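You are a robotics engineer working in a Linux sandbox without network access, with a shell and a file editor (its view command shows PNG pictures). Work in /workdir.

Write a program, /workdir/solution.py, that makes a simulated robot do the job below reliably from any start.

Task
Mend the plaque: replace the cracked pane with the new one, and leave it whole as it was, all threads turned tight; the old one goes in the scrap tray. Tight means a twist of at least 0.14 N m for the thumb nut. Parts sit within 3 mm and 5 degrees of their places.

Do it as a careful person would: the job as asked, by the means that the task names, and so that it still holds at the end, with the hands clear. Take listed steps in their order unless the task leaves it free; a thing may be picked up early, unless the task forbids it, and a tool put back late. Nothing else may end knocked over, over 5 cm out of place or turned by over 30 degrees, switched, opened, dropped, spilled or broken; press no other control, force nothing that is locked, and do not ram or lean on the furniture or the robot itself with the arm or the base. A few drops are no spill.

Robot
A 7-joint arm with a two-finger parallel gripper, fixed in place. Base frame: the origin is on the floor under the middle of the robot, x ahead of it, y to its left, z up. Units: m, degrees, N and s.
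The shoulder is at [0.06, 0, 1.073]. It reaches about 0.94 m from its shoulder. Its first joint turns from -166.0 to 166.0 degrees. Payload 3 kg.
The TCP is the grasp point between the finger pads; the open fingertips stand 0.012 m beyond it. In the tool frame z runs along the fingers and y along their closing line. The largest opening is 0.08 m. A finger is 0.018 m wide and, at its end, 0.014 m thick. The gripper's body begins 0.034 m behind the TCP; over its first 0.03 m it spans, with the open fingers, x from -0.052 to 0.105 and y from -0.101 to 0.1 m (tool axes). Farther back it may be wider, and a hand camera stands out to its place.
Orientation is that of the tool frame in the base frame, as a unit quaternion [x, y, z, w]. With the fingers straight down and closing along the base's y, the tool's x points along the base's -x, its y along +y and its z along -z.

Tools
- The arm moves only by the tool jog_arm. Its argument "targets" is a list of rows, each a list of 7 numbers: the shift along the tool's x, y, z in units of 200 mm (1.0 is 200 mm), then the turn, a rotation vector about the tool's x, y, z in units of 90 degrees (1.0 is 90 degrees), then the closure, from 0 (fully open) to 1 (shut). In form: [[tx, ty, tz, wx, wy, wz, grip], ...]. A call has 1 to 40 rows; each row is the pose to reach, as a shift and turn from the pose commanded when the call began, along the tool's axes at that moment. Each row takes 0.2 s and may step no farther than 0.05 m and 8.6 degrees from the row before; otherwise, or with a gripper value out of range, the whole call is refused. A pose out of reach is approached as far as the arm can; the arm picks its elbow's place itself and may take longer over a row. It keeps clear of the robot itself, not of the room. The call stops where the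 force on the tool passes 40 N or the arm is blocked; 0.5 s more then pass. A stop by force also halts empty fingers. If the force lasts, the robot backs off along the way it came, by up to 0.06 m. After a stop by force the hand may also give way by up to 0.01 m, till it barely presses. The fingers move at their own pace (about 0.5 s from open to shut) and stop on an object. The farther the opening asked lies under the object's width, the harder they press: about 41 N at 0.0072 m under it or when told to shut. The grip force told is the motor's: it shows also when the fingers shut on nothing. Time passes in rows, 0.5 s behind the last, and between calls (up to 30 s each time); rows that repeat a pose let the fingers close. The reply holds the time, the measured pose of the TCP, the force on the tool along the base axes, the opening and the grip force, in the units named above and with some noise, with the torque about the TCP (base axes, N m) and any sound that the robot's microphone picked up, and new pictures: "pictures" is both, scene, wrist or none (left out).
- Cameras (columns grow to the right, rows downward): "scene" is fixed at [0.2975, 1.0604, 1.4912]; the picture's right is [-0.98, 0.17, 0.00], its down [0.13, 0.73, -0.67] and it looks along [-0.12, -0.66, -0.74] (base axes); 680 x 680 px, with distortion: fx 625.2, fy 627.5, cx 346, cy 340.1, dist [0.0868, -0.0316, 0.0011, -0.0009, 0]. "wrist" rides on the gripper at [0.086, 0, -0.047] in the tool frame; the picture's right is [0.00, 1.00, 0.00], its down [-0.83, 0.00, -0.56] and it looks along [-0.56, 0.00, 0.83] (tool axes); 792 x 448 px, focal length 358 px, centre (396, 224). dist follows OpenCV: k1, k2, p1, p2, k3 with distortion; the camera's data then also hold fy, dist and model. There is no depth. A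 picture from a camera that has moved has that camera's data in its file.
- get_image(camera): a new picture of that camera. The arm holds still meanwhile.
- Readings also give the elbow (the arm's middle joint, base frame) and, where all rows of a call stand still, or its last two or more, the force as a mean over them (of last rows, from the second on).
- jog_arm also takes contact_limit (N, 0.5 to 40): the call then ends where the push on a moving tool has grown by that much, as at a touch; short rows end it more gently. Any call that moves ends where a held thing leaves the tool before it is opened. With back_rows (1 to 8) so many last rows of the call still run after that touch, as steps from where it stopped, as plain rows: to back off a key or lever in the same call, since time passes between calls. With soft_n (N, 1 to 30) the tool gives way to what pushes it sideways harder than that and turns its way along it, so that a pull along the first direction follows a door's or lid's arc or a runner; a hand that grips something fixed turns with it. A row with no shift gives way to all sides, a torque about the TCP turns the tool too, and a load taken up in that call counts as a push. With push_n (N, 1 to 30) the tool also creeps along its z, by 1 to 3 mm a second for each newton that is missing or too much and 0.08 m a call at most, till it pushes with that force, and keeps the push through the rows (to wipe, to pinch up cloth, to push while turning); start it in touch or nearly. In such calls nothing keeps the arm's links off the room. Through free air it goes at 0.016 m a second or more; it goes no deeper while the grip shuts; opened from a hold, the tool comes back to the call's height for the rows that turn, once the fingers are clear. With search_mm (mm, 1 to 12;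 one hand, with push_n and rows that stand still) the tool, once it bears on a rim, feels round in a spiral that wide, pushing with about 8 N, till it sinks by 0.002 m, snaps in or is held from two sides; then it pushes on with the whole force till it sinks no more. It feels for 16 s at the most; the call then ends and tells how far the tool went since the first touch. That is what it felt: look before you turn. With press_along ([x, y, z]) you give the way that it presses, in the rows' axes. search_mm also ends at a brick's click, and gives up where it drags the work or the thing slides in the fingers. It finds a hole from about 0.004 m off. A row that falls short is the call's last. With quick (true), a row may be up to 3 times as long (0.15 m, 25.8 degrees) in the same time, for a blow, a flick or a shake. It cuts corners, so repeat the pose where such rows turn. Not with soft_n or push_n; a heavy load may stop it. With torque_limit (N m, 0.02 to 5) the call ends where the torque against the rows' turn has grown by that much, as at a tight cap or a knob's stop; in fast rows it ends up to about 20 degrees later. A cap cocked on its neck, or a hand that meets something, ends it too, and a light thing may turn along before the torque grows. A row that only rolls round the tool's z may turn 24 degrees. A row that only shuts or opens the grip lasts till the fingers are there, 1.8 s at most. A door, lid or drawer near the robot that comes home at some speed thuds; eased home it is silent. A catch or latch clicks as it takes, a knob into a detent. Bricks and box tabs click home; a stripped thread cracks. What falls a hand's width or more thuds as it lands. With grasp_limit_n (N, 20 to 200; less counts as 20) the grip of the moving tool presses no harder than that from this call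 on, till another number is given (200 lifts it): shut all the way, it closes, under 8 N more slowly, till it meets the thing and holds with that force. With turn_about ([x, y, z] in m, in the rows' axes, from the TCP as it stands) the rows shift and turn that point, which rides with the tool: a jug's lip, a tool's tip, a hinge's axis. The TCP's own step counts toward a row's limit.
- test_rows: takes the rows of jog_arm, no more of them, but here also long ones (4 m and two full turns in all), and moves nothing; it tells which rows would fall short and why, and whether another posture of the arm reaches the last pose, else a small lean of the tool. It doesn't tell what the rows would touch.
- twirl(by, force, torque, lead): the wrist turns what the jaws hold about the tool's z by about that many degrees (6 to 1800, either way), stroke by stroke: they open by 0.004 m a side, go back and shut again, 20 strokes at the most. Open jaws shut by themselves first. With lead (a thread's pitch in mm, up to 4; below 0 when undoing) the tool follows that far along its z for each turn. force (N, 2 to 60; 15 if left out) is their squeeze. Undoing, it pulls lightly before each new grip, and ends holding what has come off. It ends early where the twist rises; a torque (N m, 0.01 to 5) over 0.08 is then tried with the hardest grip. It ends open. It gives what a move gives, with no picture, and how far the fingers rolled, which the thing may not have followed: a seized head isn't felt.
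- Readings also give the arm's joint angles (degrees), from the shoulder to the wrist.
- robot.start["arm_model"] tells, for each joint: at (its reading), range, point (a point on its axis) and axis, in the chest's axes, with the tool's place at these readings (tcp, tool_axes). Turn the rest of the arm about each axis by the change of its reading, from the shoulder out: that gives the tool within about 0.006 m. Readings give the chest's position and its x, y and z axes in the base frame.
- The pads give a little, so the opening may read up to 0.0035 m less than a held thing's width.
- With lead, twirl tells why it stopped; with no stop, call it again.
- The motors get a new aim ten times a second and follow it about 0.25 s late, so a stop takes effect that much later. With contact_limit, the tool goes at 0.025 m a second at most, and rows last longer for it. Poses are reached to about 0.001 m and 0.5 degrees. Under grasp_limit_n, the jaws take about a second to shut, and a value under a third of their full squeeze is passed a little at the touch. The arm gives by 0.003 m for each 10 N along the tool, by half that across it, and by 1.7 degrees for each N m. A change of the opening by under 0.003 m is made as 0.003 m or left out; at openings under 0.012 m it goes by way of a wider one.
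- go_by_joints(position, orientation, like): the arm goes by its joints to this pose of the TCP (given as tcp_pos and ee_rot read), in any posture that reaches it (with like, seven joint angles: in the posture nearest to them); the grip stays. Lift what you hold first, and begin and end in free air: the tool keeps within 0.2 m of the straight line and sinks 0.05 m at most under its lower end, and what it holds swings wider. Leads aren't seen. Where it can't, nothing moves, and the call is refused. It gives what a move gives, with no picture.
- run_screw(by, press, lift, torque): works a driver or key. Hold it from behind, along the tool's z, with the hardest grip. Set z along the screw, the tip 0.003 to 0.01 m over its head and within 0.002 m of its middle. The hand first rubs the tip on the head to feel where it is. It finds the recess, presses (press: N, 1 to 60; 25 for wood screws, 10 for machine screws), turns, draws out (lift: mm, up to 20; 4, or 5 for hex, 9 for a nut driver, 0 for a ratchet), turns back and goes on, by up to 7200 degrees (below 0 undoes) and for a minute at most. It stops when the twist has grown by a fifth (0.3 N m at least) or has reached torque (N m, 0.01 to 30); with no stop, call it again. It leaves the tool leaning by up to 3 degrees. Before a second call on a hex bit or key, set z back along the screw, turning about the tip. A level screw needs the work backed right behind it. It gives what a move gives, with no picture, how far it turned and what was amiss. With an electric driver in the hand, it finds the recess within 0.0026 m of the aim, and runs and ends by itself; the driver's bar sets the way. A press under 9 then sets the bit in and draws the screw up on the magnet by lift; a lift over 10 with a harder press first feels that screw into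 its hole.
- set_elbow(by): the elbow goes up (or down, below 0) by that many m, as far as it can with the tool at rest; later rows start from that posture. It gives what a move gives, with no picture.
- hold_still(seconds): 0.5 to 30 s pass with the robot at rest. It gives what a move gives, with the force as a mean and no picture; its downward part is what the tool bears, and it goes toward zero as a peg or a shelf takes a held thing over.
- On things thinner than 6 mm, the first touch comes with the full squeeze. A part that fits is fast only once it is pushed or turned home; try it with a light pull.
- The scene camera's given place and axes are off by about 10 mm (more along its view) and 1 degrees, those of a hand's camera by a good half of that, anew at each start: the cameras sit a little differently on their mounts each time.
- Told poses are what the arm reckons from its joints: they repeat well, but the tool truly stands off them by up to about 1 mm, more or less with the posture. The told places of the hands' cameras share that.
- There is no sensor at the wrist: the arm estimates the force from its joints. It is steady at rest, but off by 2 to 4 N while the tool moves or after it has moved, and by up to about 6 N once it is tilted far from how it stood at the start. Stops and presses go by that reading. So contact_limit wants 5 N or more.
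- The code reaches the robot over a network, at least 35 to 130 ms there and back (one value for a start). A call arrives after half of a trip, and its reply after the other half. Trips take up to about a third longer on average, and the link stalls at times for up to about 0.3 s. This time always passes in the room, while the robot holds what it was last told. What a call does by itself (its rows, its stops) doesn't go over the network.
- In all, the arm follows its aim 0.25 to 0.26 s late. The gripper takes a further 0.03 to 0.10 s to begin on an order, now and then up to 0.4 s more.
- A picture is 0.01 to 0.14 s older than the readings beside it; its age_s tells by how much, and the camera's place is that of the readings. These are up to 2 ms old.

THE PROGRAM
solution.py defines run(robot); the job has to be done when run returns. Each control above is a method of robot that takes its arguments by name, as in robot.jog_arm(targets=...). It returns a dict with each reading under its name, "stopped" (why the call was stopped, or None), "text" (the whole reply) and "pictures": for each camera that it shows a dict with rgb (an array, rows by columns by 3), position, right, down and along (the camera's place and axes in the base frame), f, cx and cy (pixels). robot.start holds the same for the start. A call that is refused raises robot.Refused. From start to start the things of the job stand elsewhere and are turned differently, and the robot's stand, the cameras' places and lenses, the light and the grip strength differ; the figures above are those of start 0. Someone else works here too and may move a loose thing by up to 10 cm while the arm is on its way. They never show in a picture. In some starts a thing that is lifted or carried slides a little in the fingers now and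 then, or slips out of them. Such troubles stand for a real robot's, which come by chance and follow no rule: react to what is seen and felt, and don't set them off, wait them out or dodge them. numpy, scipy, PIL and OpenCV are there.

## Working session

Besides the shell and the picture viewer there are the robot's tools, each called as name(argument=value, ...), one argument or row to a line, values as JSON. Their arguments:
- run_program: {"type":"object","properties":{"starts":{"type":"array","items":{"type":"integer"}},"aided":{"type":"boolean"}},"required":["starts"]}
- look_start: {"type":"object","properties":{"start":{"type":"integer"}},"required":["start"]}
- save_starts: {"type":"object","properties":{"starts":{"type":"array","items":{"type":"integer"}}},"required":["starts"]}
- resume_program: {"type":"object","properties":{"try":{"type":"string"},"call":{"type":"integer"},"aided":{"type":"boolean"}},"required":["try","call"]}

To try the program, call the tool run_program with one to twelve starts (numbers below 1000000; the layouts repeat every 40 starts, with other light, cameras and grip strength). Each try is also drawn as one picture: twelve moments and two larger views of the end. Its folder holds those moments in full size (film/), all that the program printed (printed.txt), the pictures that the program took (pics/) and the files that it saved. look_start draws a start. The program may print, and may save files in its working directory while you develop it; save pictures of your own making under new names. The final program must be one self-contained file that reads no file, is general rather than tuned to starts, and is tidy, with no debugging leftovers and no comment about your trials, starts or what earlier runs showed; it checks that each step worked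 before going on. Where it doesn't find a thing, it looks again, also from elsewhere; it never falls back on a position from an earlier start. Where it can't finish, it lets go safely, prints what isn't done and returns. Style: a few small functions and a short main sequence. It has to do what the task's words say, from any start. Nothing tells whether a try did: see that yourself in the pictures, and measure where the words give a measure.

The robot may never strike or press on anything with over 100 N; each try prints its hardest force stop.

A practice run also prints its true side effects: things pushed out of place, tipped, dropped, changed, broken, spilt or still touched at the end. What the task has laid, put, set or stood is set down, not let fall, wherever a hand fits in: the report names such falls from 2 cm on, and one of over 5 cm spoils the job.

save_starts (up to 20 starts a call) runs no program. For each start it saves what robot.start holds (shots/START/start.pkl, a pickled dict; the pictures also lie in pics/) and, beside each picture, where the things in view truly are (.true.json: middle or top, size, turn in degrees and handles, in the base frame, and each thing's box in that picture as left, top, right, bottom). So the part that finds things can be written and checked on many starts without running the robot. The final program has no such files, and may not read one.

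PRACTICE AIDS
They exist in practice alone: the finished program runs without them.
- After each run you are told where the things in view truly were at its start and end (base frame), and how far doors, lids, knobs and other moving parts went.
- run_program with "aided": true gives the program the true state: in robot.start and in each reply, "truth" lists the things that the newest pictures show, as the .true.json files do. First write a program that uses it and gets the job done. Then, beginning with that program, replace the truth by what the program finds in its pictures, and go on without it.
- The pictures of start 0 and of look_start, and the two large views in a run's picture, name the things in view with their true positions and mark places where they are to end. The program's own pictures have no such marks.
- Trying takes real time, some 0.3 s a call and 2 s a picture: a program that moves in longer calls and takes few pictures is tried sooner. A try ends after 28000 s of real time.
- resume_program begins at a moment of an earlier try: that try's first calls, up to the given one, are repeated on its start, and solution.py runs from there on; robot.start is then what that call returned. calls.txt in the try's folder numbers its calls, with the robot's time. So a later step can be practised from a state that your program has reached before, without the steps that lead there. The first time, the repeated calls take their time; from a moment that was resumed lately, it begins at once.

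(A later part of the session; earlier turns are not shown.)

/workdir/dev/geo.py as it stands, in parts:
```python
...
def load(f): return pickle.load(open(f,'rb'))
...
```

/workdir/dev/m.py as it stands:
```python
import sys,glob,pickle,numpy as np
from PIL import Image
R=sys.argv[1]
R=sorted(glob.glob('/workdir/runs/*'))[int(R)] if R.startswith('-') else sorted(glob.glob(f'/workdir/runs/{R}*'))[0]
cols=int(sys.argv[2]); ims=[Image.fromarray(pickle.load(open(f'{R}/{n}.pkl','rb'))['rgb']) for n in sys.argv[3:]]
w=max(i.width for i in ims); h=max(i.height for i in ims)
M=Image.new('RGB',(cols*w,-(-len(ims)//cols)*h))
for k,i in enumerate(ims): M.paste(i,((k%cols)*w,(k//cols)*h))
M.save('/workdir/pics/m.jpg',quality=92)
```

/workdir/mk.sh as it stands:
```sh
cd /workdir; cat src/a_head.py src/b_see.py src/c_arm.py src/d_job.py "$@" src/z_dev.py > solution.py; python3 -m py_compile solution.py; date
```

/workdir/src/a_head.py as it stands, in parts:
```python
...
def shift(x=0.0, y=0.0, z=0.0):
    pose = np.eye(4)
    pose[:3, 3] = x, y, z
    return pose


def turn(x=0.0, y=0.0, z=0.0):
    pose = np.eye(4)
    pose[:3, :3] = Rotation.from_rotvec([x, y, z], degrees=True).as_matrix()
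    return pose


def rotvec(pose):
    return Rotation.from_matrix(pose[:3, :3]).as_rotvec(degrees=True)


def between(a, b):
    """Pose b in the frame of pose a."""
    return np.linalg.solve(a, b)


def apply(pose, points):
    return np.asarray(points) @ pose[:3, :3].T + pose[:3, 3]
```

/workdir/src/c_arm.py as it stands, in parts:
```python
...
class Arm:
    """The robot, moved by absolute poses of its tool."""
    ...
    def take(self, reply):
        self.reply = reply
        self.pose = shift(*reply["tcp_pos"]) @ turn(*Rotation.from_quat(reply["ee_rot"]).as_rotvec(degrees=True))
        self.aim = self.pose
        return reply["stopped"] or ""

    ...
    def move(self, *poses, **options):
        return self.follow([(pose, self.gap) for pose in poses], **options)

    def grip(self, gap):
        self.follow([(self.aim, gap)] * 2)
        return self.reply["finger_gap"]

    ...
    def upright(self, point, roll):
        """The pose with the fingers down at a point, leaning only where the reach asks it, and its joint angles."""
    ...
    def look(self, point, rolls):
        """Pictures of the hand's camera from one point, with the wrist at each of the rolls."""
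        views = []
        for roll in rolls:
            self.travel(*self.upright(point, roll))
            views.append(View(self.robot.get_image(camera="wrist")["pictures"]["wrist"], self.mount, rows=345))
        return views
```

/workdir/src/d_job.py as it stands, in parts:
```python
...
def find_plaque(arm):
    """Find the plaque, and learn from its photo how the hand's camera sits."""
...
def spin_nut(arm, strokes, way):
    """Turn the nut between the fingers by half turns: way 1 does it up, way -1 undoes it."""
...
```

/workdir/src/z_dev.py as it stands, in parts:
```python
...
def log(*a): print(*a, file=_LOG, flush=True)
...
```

```bash
cd /workdir && for s in 12 15; do grep -B14 -A0 "^Traceback" runs/018_start$s/log.txt | cut -c1-250; grep -A40 "^Traceback" runs/018_start$s/log.txt | grep ">>" ; echo; done; grep -l "stops so far" runs/01*/log.txt; python3 - <<'E'
import pickle,numpy as np
seen=set()
for s in range(40):
    d=pickle.load(open(f'/workdir/shots/{s}/start.pkl','rb'))
    k=tuple(np.round(d['joint angles'],-1))
    print(s,np.round(d['tcp_pos'],2),np.round(d['joint angles']).astype(int),np.round(d['elbow'],2))
E
```

```text
182 look<find_nut<fit_nut PIC
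183 travel<look<find_nut<fit_nut go_b t679 [115.4  59.9 130.2] F [1. 1. 0.] Tz -0.05 g 34.6 0 q 43 47 -1 81 1 52 -1 
184 look<find_nut<fit_nut PIC
## nut 0.9122235774993896 [0.1149 0.0608]
185 travel<fit_nut go_b t682 [114.3  60.8 104.4] F [2. 3. 0.] Tz -0.03 g 34.6 0 q 40 50 4 80 -4 50 -90 
186 grip<fit_nut jog_ t683 [114.3  60.8 104.5] F [2. 3. 0.] Tz -0.03 g 34.6 0 q 40 50 4 80 -4 50 -90 
187 fit_nut jog_ t684 [114.5  60.7  34.5] F [2. 0. 1.] Tz -0.04 g 34.6 0 q 40 58 4 77 -4 45 -90 
      >> N(129.8,105.3,9 y-36 t5 h17)
188 fit_nut jog_ t686 [114.7  60.8  14.4] F [1. 0. 2.] Tz 0.03 g 34.6 0 q 40 60 4 76 -5 44 -90 
      >> N(140.4,149.8,7 y-95 t0 h15)
189 grip<fit_nut jog_ t687 [114.7  60.8  14.4] F [ 1. -0.  2.] Tz 0.04 g 15.6 0 q 40 60 4 76 -5 44 -90 
190 fit_nut jog_ t690 [ 0.8 69.9 72.5] F [3. 2. 1.] Tz -0.07 g 15.6 0 q 42 57 14 74 -15 51 -128 
191 fit_nut PIC
192 touch<fit_nut jog_ t692 [ 0.6 69.4 52. ] F [1. 1. 2.] Tz -0.1 g 15.6 0 q 42 59 13 73 -15 50 -128 
Traceback (most recent call last):

184 look<find_nut<fit_nut PIC
## nut 0.9033730824788412 [0.1159 0.0611]
185 travel<fit_nut go_b t680 [115.6  61.  104.2] F [ 1. -1.  3.] Tz -0.14 g 34.2 0 q 53 51 1 77 -1 52 -80 
186 grip<fit_nut jog_ t681 [115.7  61.1 104.4] F [ 1. -0.  3.] Tz -0.14 g 34.2 0 q 53 51 1 77 -1 52 -80 
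187 fit_nut jog_ t682 [116.2  61.1  34.4] F [ 0. -2.  2.] Tz -0.1 g 34.2 0 q 53 59 2 74 -2 47 -80 
      >> N(105.1,32.5,7 y-57 t0 h15)
188 fit_nut jog_ t684 [115.8  62.7  26.7] F [ 2. -8. 22.] Tz 0.0 g 35.1 3 q 52 61 2 72 -2 48 -80 
      >> N(104.4,33.2,8 y-57 t2 h16)
189 grip<fit_nut jog_ t685 [116.5  63.9  27.5] F [ 4. -6. 23.] Tz -0.09 g 16.8 2 q 52 61 2 72 -2 48 -80 
      >> N(105.1,40.9,12 y-52 t31 h29)
190 fit_nut jog_ t688 [ 0.5 69.2 72.2] F [2. 0. 1.] Tz -0.06 g 16.2 0 q 55 64 13 60 -14 57 -130 
      >> N(103.7,36.7,7 y-56 t0 h15)
191 fit_nut PIC
192 touch<fit_nut jog_ t691 [ 0.  69.2 51.7] F [-0.  0.  3.] Tz -0.01 g 16.2 0 q 55 66 13 59 -14 56 -129 
Traceback (most recent call last):

runs/018_start3/log.txt
runs/018_start6/log.txt
0 [-0.14  0.48  1.05] [ 56  -6  55 126   5  57 108] [0.01 0.05 1.39]
1 [0.23 0.34 1.04] [ 62 -27   1 150   1  57  63] [ 0.02 -0.06  1.39]
2 [0.21 0.52 1.04] [ 73   0   1 123   0  56  74] [0.08 0.08 1.39]
3 [0.51 0.18 1.04] [ 21  -9   0 133   0  55  22] [0.09 0.01 1.4 ]
4 [-0.12  0.35  1.06] [ 55 -46  55 144  38  71  86] [-0.11 -0.12  1.33]
5 [ 0.49 -0.11  1.02] [  4 -15 -18 142  -6  53 -10] [ 0.06 -0.03  1.4 ]
6 [0.3  0.46 1.05] [ 61  -4   1 127   0  57  62] [0.09 0.06 1.39]
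7 [0.35 0.35 1.06] [ 50 -14   0 137   0  58  50] [0.06 0.   1.4 ]
8 [0.02 0.55 1.06] [ 94   1   0 120   0  59  94] [0.05 0.09 1.39]
9 [0.09 0.5  0.99] [ 84  -3   2 134   0  48  86] [0.06 0.07 1.39]
10 [0.13 0.4  0.97] [ 78 -16   2 153   1  44  79] [ 0.06 -0.01  1.4 ]
11 [0.46 0.17 0.97] [ 22 -10   0 147   0  43  22] [0.08 0.01 1.4 ]
12 [0.26 0.32 0.97] [ 57 -20   1 156   0  43  58] [ 0.04 -0.02  1.4 ]
13 [0.06 0.41 0.96] [ 66 -15  25 151   9  43  84] [0.02 0.01 1.4 ]
14 [0.13 0.47 0.98] [ 77  -6   4 140   1  46  81] [0.06 0.05 1.4 ]
15 [0.46 0.16 1.01] [ 20 -16   1 146   0  51  21] [ 0.05 -0.    1.4 ]
16 [0.39 0.32 1.  ] [ 44 -11   0 141   0  49  44] [0.08 0.02 1.4 ]
17 [0.51 0.07 1.03] [  8 -12   1 138   0  54   9] [0.07 0.   1.4 ]
18 [0.18 0.52 0.97] [ 77   5   0 129   0  46  77] [0.08 0.11 1.38]
19 [0.42 0.37 1.  ] [ 45   0   1 130   0  50  46] [0.12 0.06 1.39]
20 [0.24 0.46 1.01] [ 67  -5   2 135   0  50  68] [0.08 0.05 1.4 ]
21 [-0.1   0.44  1.05] [ 73 -16  35 136  11  58 102] [ 0.01 -0.    1.4 ]
22 [0.43 0.23 1.02] [ 32 -16   0 144   0  52  32] [ 0.06 -0.    1.4 ]
23 [0.35 0.34 1.05] [ 54 -16  -4 140  -1  57  51] [ 0.06 -0.01  1.4 ]
24 [0.32 0.45 1.01] [ 60   0   1 128   0  52  60] [0.1  0.07 1.39]
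25 [0.46 0.23 0.99] [ 30  -9   0 142   0  47  30] [0.09 0.02 1.4 ]
26 [0.12 0.43 0.97] [ 76 -10   6 147   2  43  81] [0.06 0.03 1.4 ]
27 [0.32 0.36 0.96] [ 54  -8   0 146   0  42  54] [0.08 0.03 1.4 ]
28 [0.06 0.44 0.99] [ 65 -12  25 144   7  48  84] [0.03 0.02 1.4 ]
29 [0.28 0.35 0.99] [ 58 -16   0 149   0  46  58] [ 0.06 -0.    1.4 ]
30 [0.4  0.27 0.99] [ 37 -12   1 146   0  47  38] [0.07 0.01 1.4 ]
31 [0.3  0.47 0.98] [ 63   3   0 130   0  48  63] [0.1  0.09 1.38]
32 [0.47 0.25 1.02] [ 31  -8   0 136   0  53  31] [0.09 0.02 1.4 ]
33 [-0.07  0.4   0.98] [ 74 -16  35 148  13  46  99] [ 0.01 -0.01  1.4 ]
34 [0.47 0.13 1.01] [ 17 -16   1 146   0  51  18] [ 0.05 -0.    1.4 ]
35 [0.13 0.49 0.97] [ 82   0   0 135   0  45  82] [0.07 0.08 1.39]
36 [0.24 0.42 0.97] [ 66  -7   0 143   0  44  66] [0.08 0.04 1.4 ]
37 [0.22 0.47 0.99] [ 70  -3   2 135   0  48  71] [0.08 0.06 1.39]
38 [0.04 0.39 1.01] [ 69 -24  24 152  12  52  83] [ 0.01 -0.05  1.39]
39 [0.04 0.54 0.97] [ 93   6  -1 127   0  47  92] [0.06 0.12 1.38]
```

```bash
cd /workdir && sed -n '/^14[6-9] /p' runs/018_start1/log.txt | cut -c1-200; cat > dev/e1.py <<'E'
def run(robot):
    arm=Arm(robot)
    if robot.start['t']<1:
        log(robot.start['arm_model'])
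        r=robot.set_elbow(by=0.2); arm.take(r); log(r['elbow'])
        try:
            p,like=arm.upright(arm.aim[:3,3],0); log(like)
            arm.take(robot.go_by_joints(position=arm.aim[:3,3].tolist(),orientation=robot.start['ee_rot'],like=[float(v) for v in like]))
        except robot.Refused as e: pass
        find_plaque(arm)
        return
    robot.get_image(camera='wrist')
    def nut():
        for t in arm.reply['truth']:
            if t['name']=='thumb nut' and np.linalg.norm(np.array(t['centre'])[:2]-arm.pose[:2,3])<.01: return round(t['yaw'],1),round((t['centre'][2]-.72)*1e3,2)
    def pl():
        return [round(t['yaw'],1) for t in arm.reply['truth'] if t['name']=='arched plaque']
    arm.gap=.028
    spin_nut(arm,1,1)
    arm.grip(0)
    for k in range(34):
        d=20 if k<5 else 5
        arm.move(shift(z=-d/360e3)@arm.aim@turn(z=d),swing=10)
        log('##',k,nut(),pl(),arm.reply['ft_torque'], arm.reply.get('sound'))
E
./mk.sh dev/e1.py
```

```text
146 spin_nut<fit_nut jog_ t490 [-48.2 -69.9  54.2] F [ 1. -1.  1.] Tz -0.09 g 28.3 0 q 84 44 -19 104 22 36 31 
147 spin_nut<fit_nut jog_ t500 [-48.2 -69.9  53.3] F [ 1. -2.  4.] Tz -0.17 g 21.3 31 q 84 44 -19 104 23 36 31 
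148 spin_nut<fit_nut jog_ t502 [-48.7 -69.8  53.5] F [ 1. -1.  2.] Tz -0.12 g 28.3 0 q 52 43 15 104 -18 35 -124 
149 fit_nut twir t570 [-47.9 -70.   52.9] F [0. 0. 1.] Tz -0.11 g 34.3 0 q 39 47 28 103 -33 39 -132 fingers rolled: 506.0|strokes: 9|stopped: the twist at the wrist rose to the torque asked for
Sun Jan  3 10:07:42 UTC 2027
```

resume_program(
  try="018_start1",
  call=148,
  aided=true,
)

```text
start 1: the program ran to its end; ended at 536 s after 37 calls; force stops 0; side effects: rg nut is still touched; picture: runs/019_start1/film.png
truly, at the start (base frame, m): new pane middle [0.261, 0.742, 0.752], turned -45.0 degrees; thumb nut middle [0.319, 0.586, 0.765], turned -45.0 degrees; thumb nut middle [0.387, 0.518, 0.765], turned -45.0 degrees; thumb nut middle [0.452, 0.65, 0.765], turned -45.0 degrees; cracked pane middle [0.403, 0.601, 0.756], turned -45.0 degrees; scrap top [0.605, 0.442, 0.724], turned -38.0 degrees; arched plaque middle [0.403, 0.601, 0.742], turned -45.0 degrees
truly, at the end (base frame, m): new pane middle [0.404, 0.601, 0.756], turned -45.0 degrees; thumb nut middle [0.32, 0.586, 0.765], turned -12.0 degrees; thumb nut middle [0.443, 0.478, 0.727], turned -100.0 degrees; thumb nut middle [0.528, 0.563, 0.727], turned -99.0 degrees; cracked pane middle [0.618, 0.46, 0.726], turned -38.0 degrees; scrap top [0.608, 0.446, 0.724], turned -38.0 degrees; arched plaque middle [0.403, 0.601, 0.742], turned -46.0 degrees; scrap tray middle [0.608, 0.446, 0.733], turned -38.0 degrees; silver pickup picture middle [0.488, 0.947, 0.72], its own corners [[0.328, 0.94, 0.72], [0.453, 0.79, 0.72], [0.649, 0.954, 0.72], [0.523, 1.104, 0.72]], 100% lying open; large picture frame middle [0.71, 0.711, 0.727], turned 138.0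 degrees; grey frame glass middle [0.71, 0.711, 0.727], turned 138.0 degrees; spotted backing board middle [0.71, 0.711, 0.724], turned 138.0 degrees; purple brochure page middle [0.511, 0.953, 0.72], its own corners [[0.472, 0.781, 0.72], [0.685, 0.977, 0.72], [0.55, 1.124, 0.72], [0.336, 0.928, 0.721]], 100% lying open; black pickup picture middle [0.522, 0.957, 0.721], its own corners [[0.491, 0.778, 0.72], [0.701, 0.988, 0.72], [0.553, 1.136, 0.72], [0.343, 0.926, 0.721]], 100% lying open
```

run_program(
  starts=[4],
  aided=true,
)

```text
start 4: the program ran to its end; ended at 9 s after 7 calls; force stops 0; side effects: none; picture: runs/020_start4/film.png
truly, at the start (base frame, m): new pane middle [0.12, 0.742, 0.752], turned -45.0 degrees; thumb nut middle [0.178, 0.586, 0.765], turned -45.0 degrees; thumb nut middle [0.246, 0.518, 0.765], turned -45.0 degrees; thumb nut middle [0.31, 0.65, 0.765], turned -45.0 degrees; cracked pane middle [0.261, 0.601, 0.756], turned -45.0 degrees; scrap top [0.431, 0.432, 0.724], turned -45.0 degrees
truly, at the end (base frame, m): new pane middle [0.12, 0.742, 0.752], turned -45.0 degrees; thumb nut middle [0.178, 0.586, 0.765], turned -45.0 degrees; thumb nut middle [0.246, 0.518, 0.765], turned -45.0 degrees; thumb nut middle [0.31, 0.65, 0.765], turned -45.0 degrees; cracked pane middle [0.261, 0.601, 0.756], turned -45.0 degrees; scrap top [0.431, 0.432, 0.724], turned -45.0 degrees; arched plaque middle [0.261, 0.601, 0.742], turned -45.0 degrees
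^^^^^^^^^^^^
  File "solution.py", line 228, in follow
    raise Trouble(stop or "a pose is out of reach")
<run_path>.Trouble: a pose is out of reach
```

```bash
cd /workdir && grep "^##" runs/019_start1/log.txt | cut -c1-120; head -12 runs/020_start4/log.txt | cut -c1-900
```

```text
## 0 (118.0, 46.0) [-45.0] [0.16, -0.03, -0.06] None
## 1 (98.0, 46.0) [-45.0] [0.11, -0.02, -0.19] None
## 2 (78.0, 46.0) [-45.0] [0.27, -0.07, -0.12] None
## 3 (58.0, 46.0) [-45.0] [0.2, 0.03, -0.18] None
## 4 (38.0, 46.0) [-45.0] [0.13, -0.03, -0.09] None
## 5 (33.0, 46.0) [-45.0] [0.13, -0.02, -0.17] None
## 6 (28.0, 46.0) [-45.0] [0.21, -0.22, -0.15] None
## 7 (23.0, 46.0) [-45.0] [0.12, -0.05, -0.12] None
## 8 (18.0, 46.0) [-45.0] [0.13, 0.01, -0.22] None
## 9 (13.0, 45.0) [-45.0] [0.12, 0.11, 0.01] None
## 10 (8.0, 45.0) [-45.0] [0.32, 0.16, -0.13] None
## 11 (3.0, 45.0) [-45.0] [0.18, 0.04, -0.05] None
## 12 (-2.0, 45.0) [-45.0] [0.14, 0.07, 0.03] None
## 13 (-5.0, 45.0) [-45.0] [0.22, 0.09, -0.02] None
## 14 (-8.0, 45.0) [-45.0] [0.17, -0.02, 0.01] None
## 15 (-10.0, 45.0) [-45.0] [0.14, -0.06, 0.18] None
## 16 (-11.0, 45.0) [-45.0] [0.19, 0.1, 0.13] None
## 17 (-11.0, 45.0) [-45.0] [0.26, -0.05, -0.01] None
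## 18 (-11.0, 45.0) [-46.0] [0.25, -0.04, 0.06] None
## 19 (-12.0, 45.0) [-46.0] [0.3, 0.07, 0.11] None
## 20 (-12.0, 45.0) [-46.0] [0.2, 0.01, 0.13] None
## 21 (-12.0, 45.0) [-46.0] [0.21, 0.17, 0.14] None
## 22 (-12.0, 45.0) [-46.0] [0.22, -0.07, 0.13] None
## 23 (-12.0, 45.0) [-46.0] [0.15, 0.2, 0.18] None
## 24 (-12.0, 45.0) [-46.0] [0.1, 0.05, 0.04] None
## 25 (-12.0, 45.0) [-46.0] [0.28, 0.07, -0.04] None
## 26 (-12.0, 45.0) [-46.0] [0.05, 0.05, 0.1] None
## 27 (-12.0, 45.0) [-46.0] [0.31, 0.03, 0.16] None
## 28 (-12.0, 45.0) [-46.0] [0.19, 0.1, 0.16] None
## 29 (-12.0, 45.0) [-46.0] [0.05, 0.03, 0.1] None
## 30 (-12.0, 45.0) [-46.0] [0.17, -0.02, 0.21] None
## 31 (-12.0, 45.0) [-46.0] [-0.01, 0.03, 0.07] None
## 32 (-12.0, 45.0) [-46.0] [0.24, -0.06, 0.06] None
## 33 (-12.0, 45.0) [-46.0] [0.21, -0.08, 0.19] None
{'at': [55.28, -45.64, 54.81, 143.82, 38.1, 71.28, 85.89], 'range': [[-164.0, 164.0], [-99.0, 99.0], [-164.0, 164.0], [6.0, 174.0], [-164.0, 164.0], [-33.0, 179.0], [-209.0, 119.0]], 'point': [[0.06, 0.0, 0.0], [0.06, 0.0, 0.0], [-0.0687, -0.1857, 0.2209], [-0.1052, -0.12, 0.2549], [-0.1285, 0.2672, 0.1931], [-0.1285, 0.2672, 0.1931], [-0.1222, 0.355, 0.0861]], 'axis': [[0.0, 0.0, 1.0], [-0.822, 0.5695, 0.0], [-0.4072, -0.5876, 0.6992], [-0.7991, -0.1414, -0.5843], [0.0676, 0.9446, -0.3211], [-0.9974, 0.0714, 0.0001], [-0.0001, -0.0001, -1.0]], 'slides': [False, False, False, False, False, False, False], 'tcp': [-0.1222, 0.3549, -0.0139], 'tool_axes': [[-1.0, -0.0003, 0.0001], [-0.0003, 1.0, -0.0001], [-0.0001, -0.0001, -1.0]]}
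1  set_ t1 [ -97.5 -445.6  339. ] F [0. 0. 0.] Tz 0.01 g 80.1 0 q 55 -46 55 144 38 71 86 out of reach, approached as far as the arm can: row 1
      >> NEW(-199.8,-0.5,32 y0 t0 h4) N(-48.5,-69.8,45 y0 t0 h15) N(47.7,-69.8,45 y0 t0 h15) N(-0.4,68.8,45 y0 t0 h15) OLD(-0.4,-0.5,36 y0 t0 h4)
[-0.1051, -0.1199, 1.328]
[np.float64(117.2201251443521), np.float64(-25.26123205055088), 0, np.float64(146.45801165049204), 0, np.float64(58.80322040005885), 0]
2  go_b t2 [ -97.4 -446.   339.1] F [ 1.  1. -0.] Tz 0.06 g 80.1 0 q 46 -57 60 142 48 80 78 
3 travel<look<find_plaque REFUSED it found no way there; nothing moved
4 travel<look<find_plaque jog_ t6 [-242.4 -399.1  359.2] F [-0. -1. -1.] Tz -0.12 g 80.1 0 q 14 -60 77 112 57 89 79 
5 travel<look<find_plaque REFUSED it found no way there; nothing moved
6 travel<look<find_plaque jog_ t7 [-241.5 -399.4  378.6] F [-1.  1.  0.] Tz -0.04 g 80.1 0 q 14 -59 76 111 56 91 79 
7 travel<look<find_plaque jog_ t9 [-123.8 -251.4  342.6] F [-1. -1.  0.] Tz 0.08 g 80.1 0 q -7 -81 69 119 71 104 17 out of reach, approached as far as the arm can: row 6 (row 6: the arm would meet the robot's body; short by 0.038 m and 7.0 degrees)
      >> PL(-0.4,-0.5,22 y0 t0 h44)
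```

```bash
cd /workdir && cat > dev/e2.py <<'E'
def run(robot):
    import os,random
    arm=Arm(robot)
    v=int(robot.start['pictures']['scene']['f']*1000)%3; log('variant',v,os.getcwd())
    for k in range(3):
        r=robot.hold_still(seconds=2); log(r['ft_torque'],r['text'][-200:].replace('\n','|'))
    goal,like=arm.upright(np.array([.24,.55,1.02]),0)
    for k in range(6):
        try:
            arm.take(robot.go_by_joints(position=goal[:3,3].tolist(),orientation=Rotation.from_matrix(goal[:3,:3]).as_quat().tolist(),like=[float(a) for a in like])); log('OK',k); break
        except robot.Refused: pass
        d=goal[:3,3]-arm.aim[:3,3]; d/=np.linalg.norm(d)
        o=arm.aim[:3,3]-arm.shoulder; o[2]=0; o/=np.linalg.norm(o)
        try: arm.move(shift(*(.06*d+[0,.03,.06][v]*o))@arm.aim)
        except Trouble as e: log(e)
E
./mk.sh dev/e2.py
```

```text
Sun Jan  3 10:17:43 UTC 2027
```

run_program(
  starts=[4,44,84,124],
  aided=true,
)

```text
start 4: the program ran to its end; ended at 16 s after 15 calls; force stops 0; side effects: none; picture: runs/021_start4/film.png
truly, at the start (base frame, m): new pane middle [0.12, 0.742, 0.752], turned -45.0 degrees; thumb nut middle [0.178, 0.586, 0.765], turned -45.0 degrees; thumb nut middle [0.246, 0.518, 0.765], turned -45.0 degrees; thumb nut middle [0.31, 0.65, 0.765], turned -45.0 degrees; cracked pane middle [0.261, 0.601, 0.756], turned -45.0 degrees; scrap top [0.431, 0.432, 0.724], turned -45.0 degrees
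truly, at the end (base frame, m): new pane middle [0.12, 0.742, 0.752], turned -45.0 degrees; thumb nut middle [0.178, 0.586, 0.765], turned -45.0 degrees; thumb nut middle [0.246, 0.518, 0.765], turned -45.0 degrees; thumb nut middle [0.31, 0.65, 0.765], turned -45.0 degrees; cracked pane middle [0.261, 0.601, 0.756], turned -45.0 degrees; scrap top [0.431, 0.432, 0.724], turned -45.0 degrees; arched plaque middle [0.261, 0.601, 0.742], turned -45.0 degrees

start 44: the program ran to its end; ended at 11 s after 4 calls; force stops 0; side effects: none; picture: runs/021_start44/film.png
truly, at the start (base frame, m): new pane middle [0.12, 0.742, 0.752], turned -45.0 degrees; thumb nut middle [0.178, 0.586, 0.765], turned -45.0 degrees; thumb nut middle [0.246, 0.518, 0.765], turned -45.0 degrees; thumb nut middle [0.31, 0.65, 0.765], turned -45.0 degrees; cracked pane middle [0.261, 0.601, 0.756], turned -45.0 degrees; scrap top [0.431, 0.432, 0.724], turned -45.0 degrees; arched plaque middle [0.261, 0.601, 0.742], turned -45.0 degrees
truly, at the end (base frame, m): new pane middle [0.12, 0.742, 0.752], turned -45.0 degrees; thumb nut middle [0.178, 0.586, 0.765], turned -45.0 degrees; thumb nut middle [0.246, 0.518, 0.765], turned -45.0 degrees; thumb nut middle [0.31, 0.65, 0.765], turned -45.0 degrees; cracked pane middle [0.261, 0.601, 0.756], turned -45.0 degrees; scrap top [0.431, 0.432, 0.724], turned -45.0 degrees; arched plaque middle [0.261, 0.601, 0.742], turned -45.0 degrees; scrap tray middle [0.431, 0.432, 0.733], turned -45.0 degrees

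start 84: the program ran to its end; ended at 10 s after 4 calls; force stops 0; side effects: none; picture: runs/021_start84/film.png
truly, at the start (base frame, m): new pane middle [0.12, 0.742, 0.752], turned -45.0 degrees; thumb nut middle [0.178, 0.586, 0.765], turned -45.0 degrees; thumb nut middle [0.246, 0.518, 0.765], turned -45.0 degrees; thumb nut middle [0.31, 0.65, 0.765], turned -45.0 degrees; cracked pane middle [0.261, 0.601, 0.756], turned -45.0 degrees; scrap top [0.431, 0.432, 0.724], turned -45.0 degrees; arched plaque middle [0.261, 0.601, 0.742], turned -45.0 degrees; scrap tray middle [0.431, 0.432, 0.733], turned -45.0 degrees
truly, at the end (base frame, m): new pane middle [0.12, 0.742, 0.752], turned -45.0 degrees; thumb nut middle [0.178, 0.586, 0.765], turned -45.0 degrees; thumb nut middle [0.246, 0.518, 0.765], turned -45.0 degrees; thumb nut middle [0.31, 0.65, 0.765], turned -45.0 degrees; cracked pane middle [0.261, 0.601, 0.756], turned -45.0 degrees; scrap top [0.431, 0.432, 0.724], turned -45.0 degrees; arched plaque middle [0.261, 0.601, 0.742], turned -45.0 degrees; scrap tray middle [0.431, 0.432, 0.733], turned -45.0 degrees

start 124: the program ran to its end; ended at 10 s after 4 calls; force stops 0; side effects: none; picture: runs/021_start124/film.png
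truly, at the start (base frame, m): new pane middle [0.12, 0.742, 0.752], turned -45.0 degrees; thumb nut middle [0.178, 0.585, 0.765], turned -45.0 degrees; thumb nut middle [0.246, 0.518, 0.765], turned -45.0 degrees; thumb nut middle [0.31, 0.65, 0.765], turned -45.0 degrees; cracked pane middle [0.262, 0.601, 0.756], turned -45.0 degrees; scrap top [0.431, 0.431, 0.724], turned -45.0 degrees; arched plaque middle [0.262, 0.601, 0.742], turned -45.0 degrees
truly, at the end (base frame, m): new pane middle [0.12, 0.742, 0.752], turned -45.0 degrees; thumb nut middle [0.178, 0.585, 0.765], turned -45.0 degrees; thumb nut middle [0.246, 0.518, 0.765], turned -45.0 degrees; thumb nut middle [0.31, 0.65, 0.765], turned -45.0 degrees; cracked pane middle [0.262, 0.601, 0.756], turned -45.0 degrees; scrap top [0.431, 0.431, 0.724], turned -45.0 degrees; arched plaque middle [0.262, 0.601, 0.742], turned -45.0 degrees; scrap tray middle [0.431, 0.431, 0.733], turned -45.0 degrees
```

```bash
cd /workdir && for d in runs/021*; do grep -v ">>" $d/log.txt | grep -v " hold "| cut -c1-200; done
```

```text
variant 2 /workdir/runs/021_start124
[-0.01, 0.03, -0.02] rce: 0.0|joint angles: [66.0, -24.7, 29.1, 149.2, 14.6, 53.6, 84.0]|elbow: [-0.004, -0.044, 1.39]|chest position: [0.0, -0.0001, 1.0731]|chest axes: [[1.0, 0.0, 0.0], [0.0, 1.0, 0
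[0.01, 0.05, -0.02] rce: 0.2|joint angles: [66.0, -24.7, 29.1, 149.2, 14.6, 53.6, 84.0]|elbow: [-0.004, -0.044, 1.39]|chest position: [0.0, -0.0001, 1.0731]|chest axes: [[1.0, 0.0, 0.0], [0.0, 1.0, 0.
[0.0, 0.04, -0.01] rce: 0.1|joint angles: [66.0, -24.7, 29.1, 149.2, 14.6, 53.6, 84.0]|elbow: [-0.004, -0.044, 1.39]|chest position: [0.0, -0.0001, 1.0731]|chest axes: [[1.0, 0.0, 0.0], [0.0, 1.0, 0.0
4  go_b t10 [ 20.9 -50.7 299.7] F [-1. -1.  2.] Tz 0.1 g 80.0 0 q 69 8 3 116 0 56 0 
OK 0
variant 1 /workdir/runs/021_start4
[-0.02, 0.0, 0.0] 0.1|joint angles: [55.3, -45.6, 54.8, 143.8, 38.1, 71.3, 85.9]|elbow: [-0.1051, -0.1199, 1.328]|chest position: [0.0001, 0.0001, 1.0729]|chest axes: [[1.0, 0.0, 0.0], [0.0, 1.0, 0.0]
[-0.02, -0.01, 0.01] 0.0|joint angles: [55.3, -45.6, 54.8, 143.8, 38.1, 71.3, 85.9]|elbow: [-0.1051, -0.1199, 1.328]|chest position: [0.0001, 0.0001, 1.0729]|chest axes: [[1.0, 0.0, 0.0], [0.0, 1.0, 0
[0.0, 0.02, 0.01] 0.1|joint angles: [55.3, -45.6, 54.8, 143.8, 38.1, 71.3, 85.9]|elbow: [-0.1051, -0.1199, 1.328]|chest position: [0.0001, 0.0001, 1.0729]|chest axes: [[1.0, 0.0, 0.0], [0.0, 1.0, 0.0]
4  REFUSED it found no way there; nothing moved
5  jog_ t10 [-108.5 -378.6  332.6] F [-1. -1. -0.] Tz -0.04 g 80.1 0 q 19 -78 66 135 64 98 60 
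6  REFUSED it found no way there; nothing moved
7  jog_ t12 [-113.8 -310.   328.1] F [ 1. -1.  0.] Tz 0.07 g 80.1 0 q 1 -89 66 128 74 108 51 
8  REFUSED it found no way there; nothing moved
9  jog_ t13 [-111.6 -245.9  322.3] F [ 1. -0. -2.] Tz 0.1 g 80.1 0 q -7 -83 70 122 73 103 48 out of reach, approached as far as the arm can: row 2 (row 2: the arm would meet the robot's body; short by
a pose is out of reach
10  REFUSED it found no way there; nothing moved
11  jog_ t14 [-111.5 -245.9  322.2] F [ 1. -1. -2.] Tz 0.12 g 80.1 0 q -7 -83 70 122 73 103 48 out of reach, approached as far as the arm can: row 1 (row 1: the arm would meet the robot's body; short 
a pose is out of reach
12  REFUSED it found no way there; nothing moved
13  jog_ t15 [-111.5 -245.9  322.2] F [ 1. -1. -2.] Tz 0.12 g 80.1 0 q -7 -83 70 122 73 103 48 out of reach, approached as far as the arm can: row 1 (row 1: the arm would meet the robot's body; short 
a pose is out of reach
14  REFUSED it found no way there; nothing moved
15  jog_ t16 [-111.5 -245.9  322.2] F [ 1. -1. -2.] Tz 0.13 g 80.1 0 q -7 -83 70 122 73 103 48 out of reach, approached as far as the arm can: row 1 (row 1: the arm would meet the robot's body; short 
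a pose is out of reach
variant 2 /workdir/runs/021_start44
[-0.02, 0.01, 0.01] : 0.1|joint angles: [88.1, 1.9, 1.0, 122.5, -0.1, 55.5, 89.0]|elbow: [0.0622, 0.0931, 1.3861]|chest position: [-0.0001, -0.0001, 1.0732]|chest axes: [[1.0, 0.0, 0.0], [0.0, 1.0, 0.
[-0.02, -0.01, 0.0] : 0.1|joint angles: [88.1, 1.9, 1.0, 122.5, -0.1, 55.5, 89.0]|elbow: [0.0622, 0.0931, 1.3861]|chest position: [-0.0001, -0.0001, 1.0732]|chest axes: [[1.0, 0.0, 0.0], [0.0, 1.0, 0.
[-0.02, -0.01, 0.01] : 0.0|joint angles: [88.1, 1.9, 1.0, 122.5, -0.1, 55.5, 89.0]|elbow: [0.0622, 0.0931, 1.3861]|chest position: [-0.0001, -0.0001, 1.0732]|chest axes: [[1.0, 0.0, 0.0], [0.0, 1.0, 0
4  go_b t11 [ 21.2 -51.2 300. ] F [-3. -0. -0.] Tz -0.05 g 79.9 0 q 74 8 -2 116 0 56 0 
OK 0
variant 0 /workdir/runs/021_start84
[0.0, 0.01, 0.01] force: 0.0|joint angles: [73.1, -23.4, 1.6, 150.1, 0.8, 53.3, 74.1]|elbow: [0.043, -0.047, 1.396]|chest position: [-0.0, 0.0002, 1.0729]|chest axes: [[1.0, 0.0, 0.0], [0.0, 1.0, 0.0]
[-0.03, 0.0, 0.01] force: 0.0|joint angles: [73.1, -23.4, 1.6, 150.1, 0.8, 53.3, 74.1]|elbow: [0.043, -0.047, 1.396]|chest position: [-0.0, 0.0002, 1.0729]|chest axes: [[1.0, 0.0, 0.0], [0.0, 1.0, 0.0
[-0.01, 0.0, 0.01] force: 0.0|joint angles: [73.1, -23.4, 1.6, 150.1, 0.8, 53.3, 74.1]|elbow: [0.043, -0.047, 1.396]|chest position: [-0.0, 0.0002, 1.0729]|chest axes: [[1.0, 0.0, 0.0], [0.0, 1.0, 0.0
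4  go_b t10 [ 20.6 -51.7 300.2] F [ 1. -1. -0.] Tz -0.05 g 79.9 0 q 74 8 -2 116 0 56 0 
OK 0
```

```bash
cd /workdir && cat > dev/fk4.py <<'E'
import pickle,numpy as np
from scipy.spatial.transform import Rotation as R
d=pickle.load(open('shots/4/start.pkl','rb')); m=d['arm_model']
def fk(q):
    P=np.array(m['point']+[m['tcp']]); A=np.array(m['axis']); Z=np.array(m['tool_axes'][2])
    for i in range(7):
        r=R.from_rotvec(A[i]*np.radians(q[i]-m['at'][i]))
        P[i+1:]=r.apply(P[i+1:]-P[i])+P[i]; A[i+1:]=r.apply(A[i+1:]) if i<6 else A[i+1:]; Z=r.apply(Z)
    return P+[0,0,1.073],Z
a=np.array(m['at']); b=np.array([72,8,0,116,0,56,0])
for t in np.linspace(0,1,11):
    P,Z=fk(a+(b-a)*t); print(round(t,1),P[3].round(2),P[4].round(2),P[7].round(2),Z.round(2))
E
python3 dev/fk4.py; cat > dev/e2.py <<'E'
def run(robot):
    arm=Arm(robot)
    def go(goal,like):
        try:
            arm.take(robot.go_by_joints(position=goal[:3,3].tolist(),orientation=Rotation.from_matrix(goal[:3,:3]).as_quat().tolist(),like=[float(a) for a in like])); log('OK'); return True
        except robot.Refused: pass
    goal,like=arm.upright(np.array([.24,.55,1.02]),0)
    robot.get_image(camera='scene')
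    go(*arm.upright(arm.aim[:3,3],0))
    if go(goal,like): return
    arm.move(arm.aim@turn(z=-90))
    if go(goal,like): return
    arm.take(robot.set_elbow(by=0.05))
    if go(goal,like): return
    go(*arm.upright(arm.aim[:3,3],0))
    if go(goal,like): return
E
./mk.sh dev/e2.py
```

```text
0.0 [-0.11 -0.12  1.33] [-0.13  0.27  1.27] [-0.12  0.35  1.06] [-0. -0. -1.]
0.1 [-0.08 -0.1   1.35] [-0.11  0.28  1.29] [-0.11  0.38  1.08] [-0.05  0.02 -1.  ]
0.2 [-0.06 -0.08  1.37] [-0.08  0.3   1.31] [-0.09  0.4   1.1 ] [-0.09  0.04 -1.  ]
0.3 [-0.03 -0.06  1.38] [-0.05  0.33  1.32] [-0.06  0.43  1.12] [-0.12  0.06 -0.99]
0.4 [-0.01 -0.04  1.39] [-0.01  0.35  1.32] [-0.03  0.45  1.12] [-0.14  0.07 -0.99]
0.5 [ 0.01 -0.01  1.4 ] [0.02 0.37 1.32] [0.01 0.48 1.12] [-0.15  0.08 -0.99]
0.6 [0.03 0.01 1.4 ] [0.06 0.4  1.31] [0.05 0.5  1.11] [-0.14  0.08 -0.99]
0.7 [0.05 0.04 1.4 ] [0.1  0.42 1.3 ] [0.09 0.52 1.1 ] [-0.13  0.07 -0.99]
0.8 [0.07 0.07 1.39] [0.14 0.44 1.28] [0.14 0.53 1.08] [-0.1   0.06 -0.99]
0.9 [0.09 0.09 1.38] [0.18 0.45 1.26] [0.19 0.54 1.05] [-0.05  0.03 -1.  ]
1.0 [0.1  0.12 1.37] [0.21 0.47 1.23] [0.24 0.55 1.02] [ 0.  0. -1.]
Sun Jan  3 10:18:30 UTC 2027
```

run_program(
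  starts=[4],
  aided=true,
)

```text
start 4: the program ran to its end; ended at 5 s after 9 calls; force stops 0; side effects: none; picture: runs/022_start4/film.png
truly, at the start (base frame, m): new pane middle [0.12, 0.742, 0.752], turned -45.0 degrees; thumb nut middle [0.178, 0.586, 0.765], turned -45.0 degrees; thumb nut middle [0.246, 0.518, 0.765], turned -45.0 degrees; thumb nut middle [0.31, 0.65, 0.765], turned -45.0 degrees; cracked pane middle [0.261, 0.601, 0.756], turned -45.0 degrees; scrap top [0.431, 0.432, 0.724], turned -45.0 degrees
truly, at the end (base frame, m): new pane middle [0.12, 0.742, 0.752], turned -45.0 degrees; thumb nut middle [0.178, 0.586, 0.765], turned -45.0 degrees; thumb nut middle [0.246, 0.518, 0.765], turned -45.0 degrees; thumb nut middle [0.31, 0.65, 0.765], turned -45.0 degrees; cracked pane middle [0.261, 0.601, 0.756], turned -45.0 degrees; scrap top [0.431, 0.432, 0.724], turned -45.0 degrees
```

```bash
cd /workdir && for d in runs/022*; do grep -v ">>" $d/log.txt | grep -v " hold "| cut -c1-200; done; python3 dev/m.py 022 1 001
```

```text
1  PIC
2 go REFUSED it found no way there; nothing moved
3 go REFUSED it found no way there; nothing moved
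4  jog_ t3 [ -97.2 -446.2  338.9] F [-1. -0. -1.] Tz -0.03 g 80.1 0 q 56 -45 54 144 37 71 -4 
5 go REFUSED it found no way there; nothing moved
6  set_ t4 [ -97.3 -445.8  338.8] F [-0. -0. -1.] Tz -0.02 g 80.1 0 q 56 -45 54 144 37 70 -4 out of reach, approached as far as the arm can: row 1
7 go REFUSED it found no way there; nothing moved
8 go REFUSED it found no way there; nothing moved
9 go REFUSED it found no way there; nothing moved
```

View /workdir/pics/m.jpg

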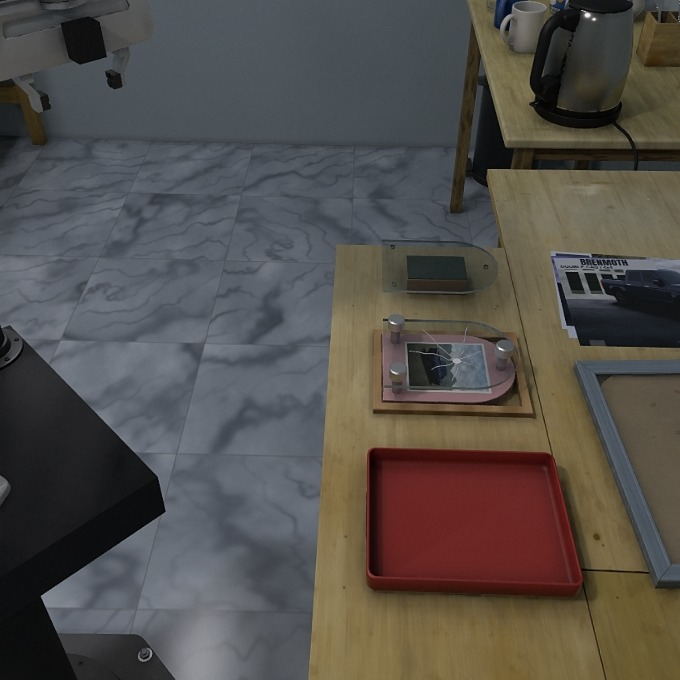

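```bash
cd /workdir && cat >> dev/fk4.py <<'E'
print()
for q in ([55,-46,55,144,38,71,86],[46,-57,60,142,48,80,78],[19,-78,66,135,64,98,60],[1,-89,66,128,74,108,51],[-7,-83,70,122,73,103,48],[14,-60,77,112,57,89,79]):
    P,Z=fk(np.array(q)); print(P[3].round(2),P[4].round(2),P[7].round(2))
print(d['pictures']['scene']['position'], d['text'][:1500])
E
python3 dev/fk4.py | tail -n +12; ls runs/022_start4 runs/022_start4/film
```

```text
[-0.11 -0.12  1.33] [-0.13  0.27  1.27] [-0.12  0.36  1.06]
[-0.16 -0.12  1.28] [-0.14  0.27  1.27] [-0.13  0.35  1.06]
[-0.25 -0.03  1.17] [-0.12  0.33  1.26] [-0.08  0.41  1.05]
[-0.26  0.07  1.11] [-0.09  0.4   1.25] [-0.03  0.46  1.05]
[-0.24  0.11  1.14] [-0.05  0.44  1.25] [0.01 0.51 1.04]
[-0.22  0.01  1.25] [-0.21  0.4   1.29] [-0.19  0.49  1.08]
[ 0.69   -0.0073  1.4166] t: 0.0
tcp_pos: [-0.1225, 0.3549, 1.059]
ee_rot: [0.0, 1.0, 0.0, 0.0]
contact_force: [0.0, 0.0, 0.0]
ft_torque: [0.0, 0.0, 0.0]
finger_gap: 0.0801
grasp_force: 0.0
joint angles: [55.3, -45.6, 54.8, 143.8, 38.1, 71.3, 85.9]
elbow: [-0.1051, -0.1199, 1.328]
chest position: [0.0001, 0.0001, 1.0729]
chest axes: [[1.0, 0.0004, 0.0], [-0.0004, 1.0, 0.0], [0.0, 0.0, 1.0]]
runs/022_start4:
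001.pkl
calls.txt
film
film.png
log.txt
pics
printed.txt
solution.py

runs/022_start4/film:
00_0s.png
01_0s.png
02_0s.png
03_0s.png
04_0s.png
05_0s.png
06_0s.png
07_0s.png
08_0s.png
09_5s.png
10_5s.png
11_5s.png
```

View /workdir/runs/021_start4/film.png

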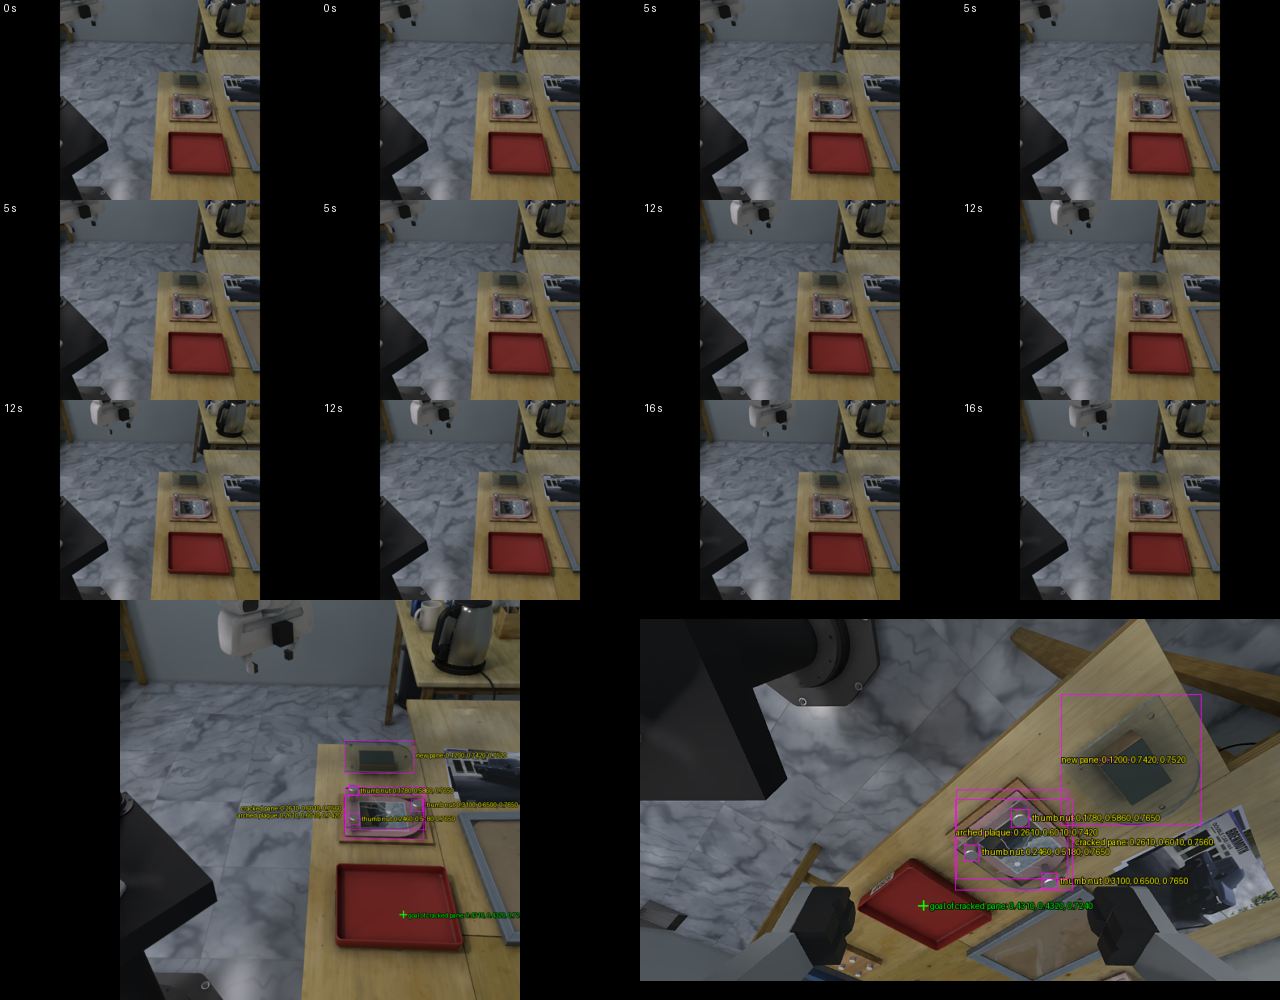

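```bash
cd /workdir && cat > dev/e2.py <<'E'
def run(robot):
    arm=Arm(robot)
    def test(p):
        w=between(arm.aim,p); r=robot.test_rows(targets=[np.r_[w[:3,3]/.2,rotvec(w)/90,0].tolist()]); log(p[:3,3],r['text'][:300])
    for d in ((.1,0,0),(-.1,0,0),(0,0,.1),(0,0,.25),(0,0,-.15),(.3,.2,0),(.3,.2,.25),(.3,.2,-.15),(0,-.05,0)): test(shift(*d)@arm.aim)
    robot.get_image(camera='wrist')
    arm.move(arm.aim@turn(z=-150))
    robot.get_image(camera='wrist')
    arm.move(arm.aim@turn(z=-125))
    robot.get_image(camera='wrist')
    arm.move(arm.aim@turn(y=-40))
    robot.get_image(camera='wrist')
E
./mk.sh dev/e2.py
```

```text
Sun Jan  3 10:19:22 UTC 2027
```

run_program(
  starts=[4],
  aided=true,
)

```text
start 4: the program ran to its end; ended at 12 s after 15 calls; force stops 0; side effects: none; picture: runs/023_start4/film.png
truly, at the start (base frame, m): new pane middle [0.12, 0.742, 0.752], turned -45.0 degrees; thumb nut middle [0.178, 0.586, 0.765], turned -45.0 degrees; thumb nut middle [0.246, 0.518, 0.765], turned -45.0 degrees; thumb nut middle [0.31, 0.65, 0.765], turned -45.0 degrees; cracked pane middle [0.261, 0.601, 0.756], turned -45.0 degrees; scrap top [0.431, 0.432, 0.724], turned -45.0 degrees
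truly, at the end (base frame, m): new pane middle [0.12, 0.742, 0.752], turned -45.0 degrees; thumb nut middle [0.178, 0.586, 0.765], turned -45.0 degrees; thumb nut middle [0.246, 0.518, 0.765], turned -45.0 degrees; thumb nut middle [0.31, 0.65, 0.765], turned -45.0 degrees; cracked pane middle [0.261, 0.601, 0.756], turned -45.0 degrees; scrap top [0.431, 0.432, 0.724], turned -45.0 degrees
^^^^^^^^^^^^
  File "solution.py", line 228, in follow
    raise Trouble(stop or "a pose is out of reach")
<run_path>.Trouble: a pose is out of reach
```

```bash
cd /workdir && for d in runs/023*; do grep -v ">>" $d/log.txt | cut -c1-330; python3 dev/m.py 023 2 $(cd $d; ls *.pkl | sed s/.pkl//); done
```

```text
[-0.0225  0.3549  1.059 ] would fall short: row 1 (row 1: the arm would meet the robot's body; short by 0.02 m and 0.0 degrees; another posture of the arm reaches the last pose)
[-0.2225  0.3549  1.059 ] every row is in reach
[-0.1225  0.3549  1.159 ] every row is in reach
[-0.1225  0.3549  1.309 ] would fall short: row 1 (row 1: the arm would meet the robot's body; short by 0.07 m and 0.0 degrees; no clear posture reaches the last pose from here; it does with the tool turned by [0.0, -30.0, 0.0] degrees about the base axes)
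[-0.1225  0.3549  0.909 ] every row is in reach
[0.1775 0.5549 1.059 ] would fall short: row 1 (row 1: the arm would meet the robot's body; short by 0.293 m and 0.0 degrees; another posture of the arm reaches the last pose)
[0.1775 0.5549 1.309 ] would fall short: row 1 (row 1: the arm would meet the robot's body; short by 0.364 m and 0.0 degrees; another posture of the arm reaches the last pose)
[0.1775 0.5549 0.909 ] would fall short: row 1 (row 1: the arm would meet the robot's body; short by 0.317 m and 0.0 degrees; another posture of the arm reaches the last pose)
[-0.1225  0.3049  1.059 ] would fall short: row 1 (row 1: the arm would meet the robot's body; short by 0.03 m and 0.0 degrees; no clear posture reaches the last pose from here; it does with the tool turned by [-15.0, 0.0, 0.0] degrees about the base axes)
10  PIC
11  jog_ t6 [ -97.6 -446.1  339. ] F [-1.  1. -1.] Tz 0.01 g 80.1 0 q 57 -44 54 144 36 70 -63 
12  PIC
13  jog_ t10 [ -97.9 -445.6  339.1] F [-1. -0. -2.] Tz -0.03 g 80.1 0 q 57 -44 54 144 36 70 -188 
14  PIC
15  jog_ t12 [ -98.  -445.7  339.1] F [ 0. -0. -0.] Tz -0.05 g 80.1 0 q 23 -66 68 127 49 109 -206 out of reach, approached as far as the arm can: row 4 (row 4: the arm would meet the robot's body; short by 0.0 m and 7.0 degrees)
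Traceback (most recent call last):
  File "solution.py", line 577, in run
    try: _run(SPY)
         ~~~~^^^^^
  File "solution.py", line 529, in run
    arm.move(arm.aim@turn(y=-40))
    ~~~~~~~~^^^^^^^^^^^^^^^^^^^^^
  File "solution.py", line 233, in move
    return self.follow([(pose, self.gap) for pose in poses], **options)
           ~~~~~~~~~~~^^^^^^^^^^^^^^^^^^^^^^^^^^^^^^^^^^^^^^^^^^^^^^^^^
  File "solution.py", line 228, in follow
    raise Trouble(stop or "a pose is out of reach")
<run_path>.Trouble: a pose is out of reach
```

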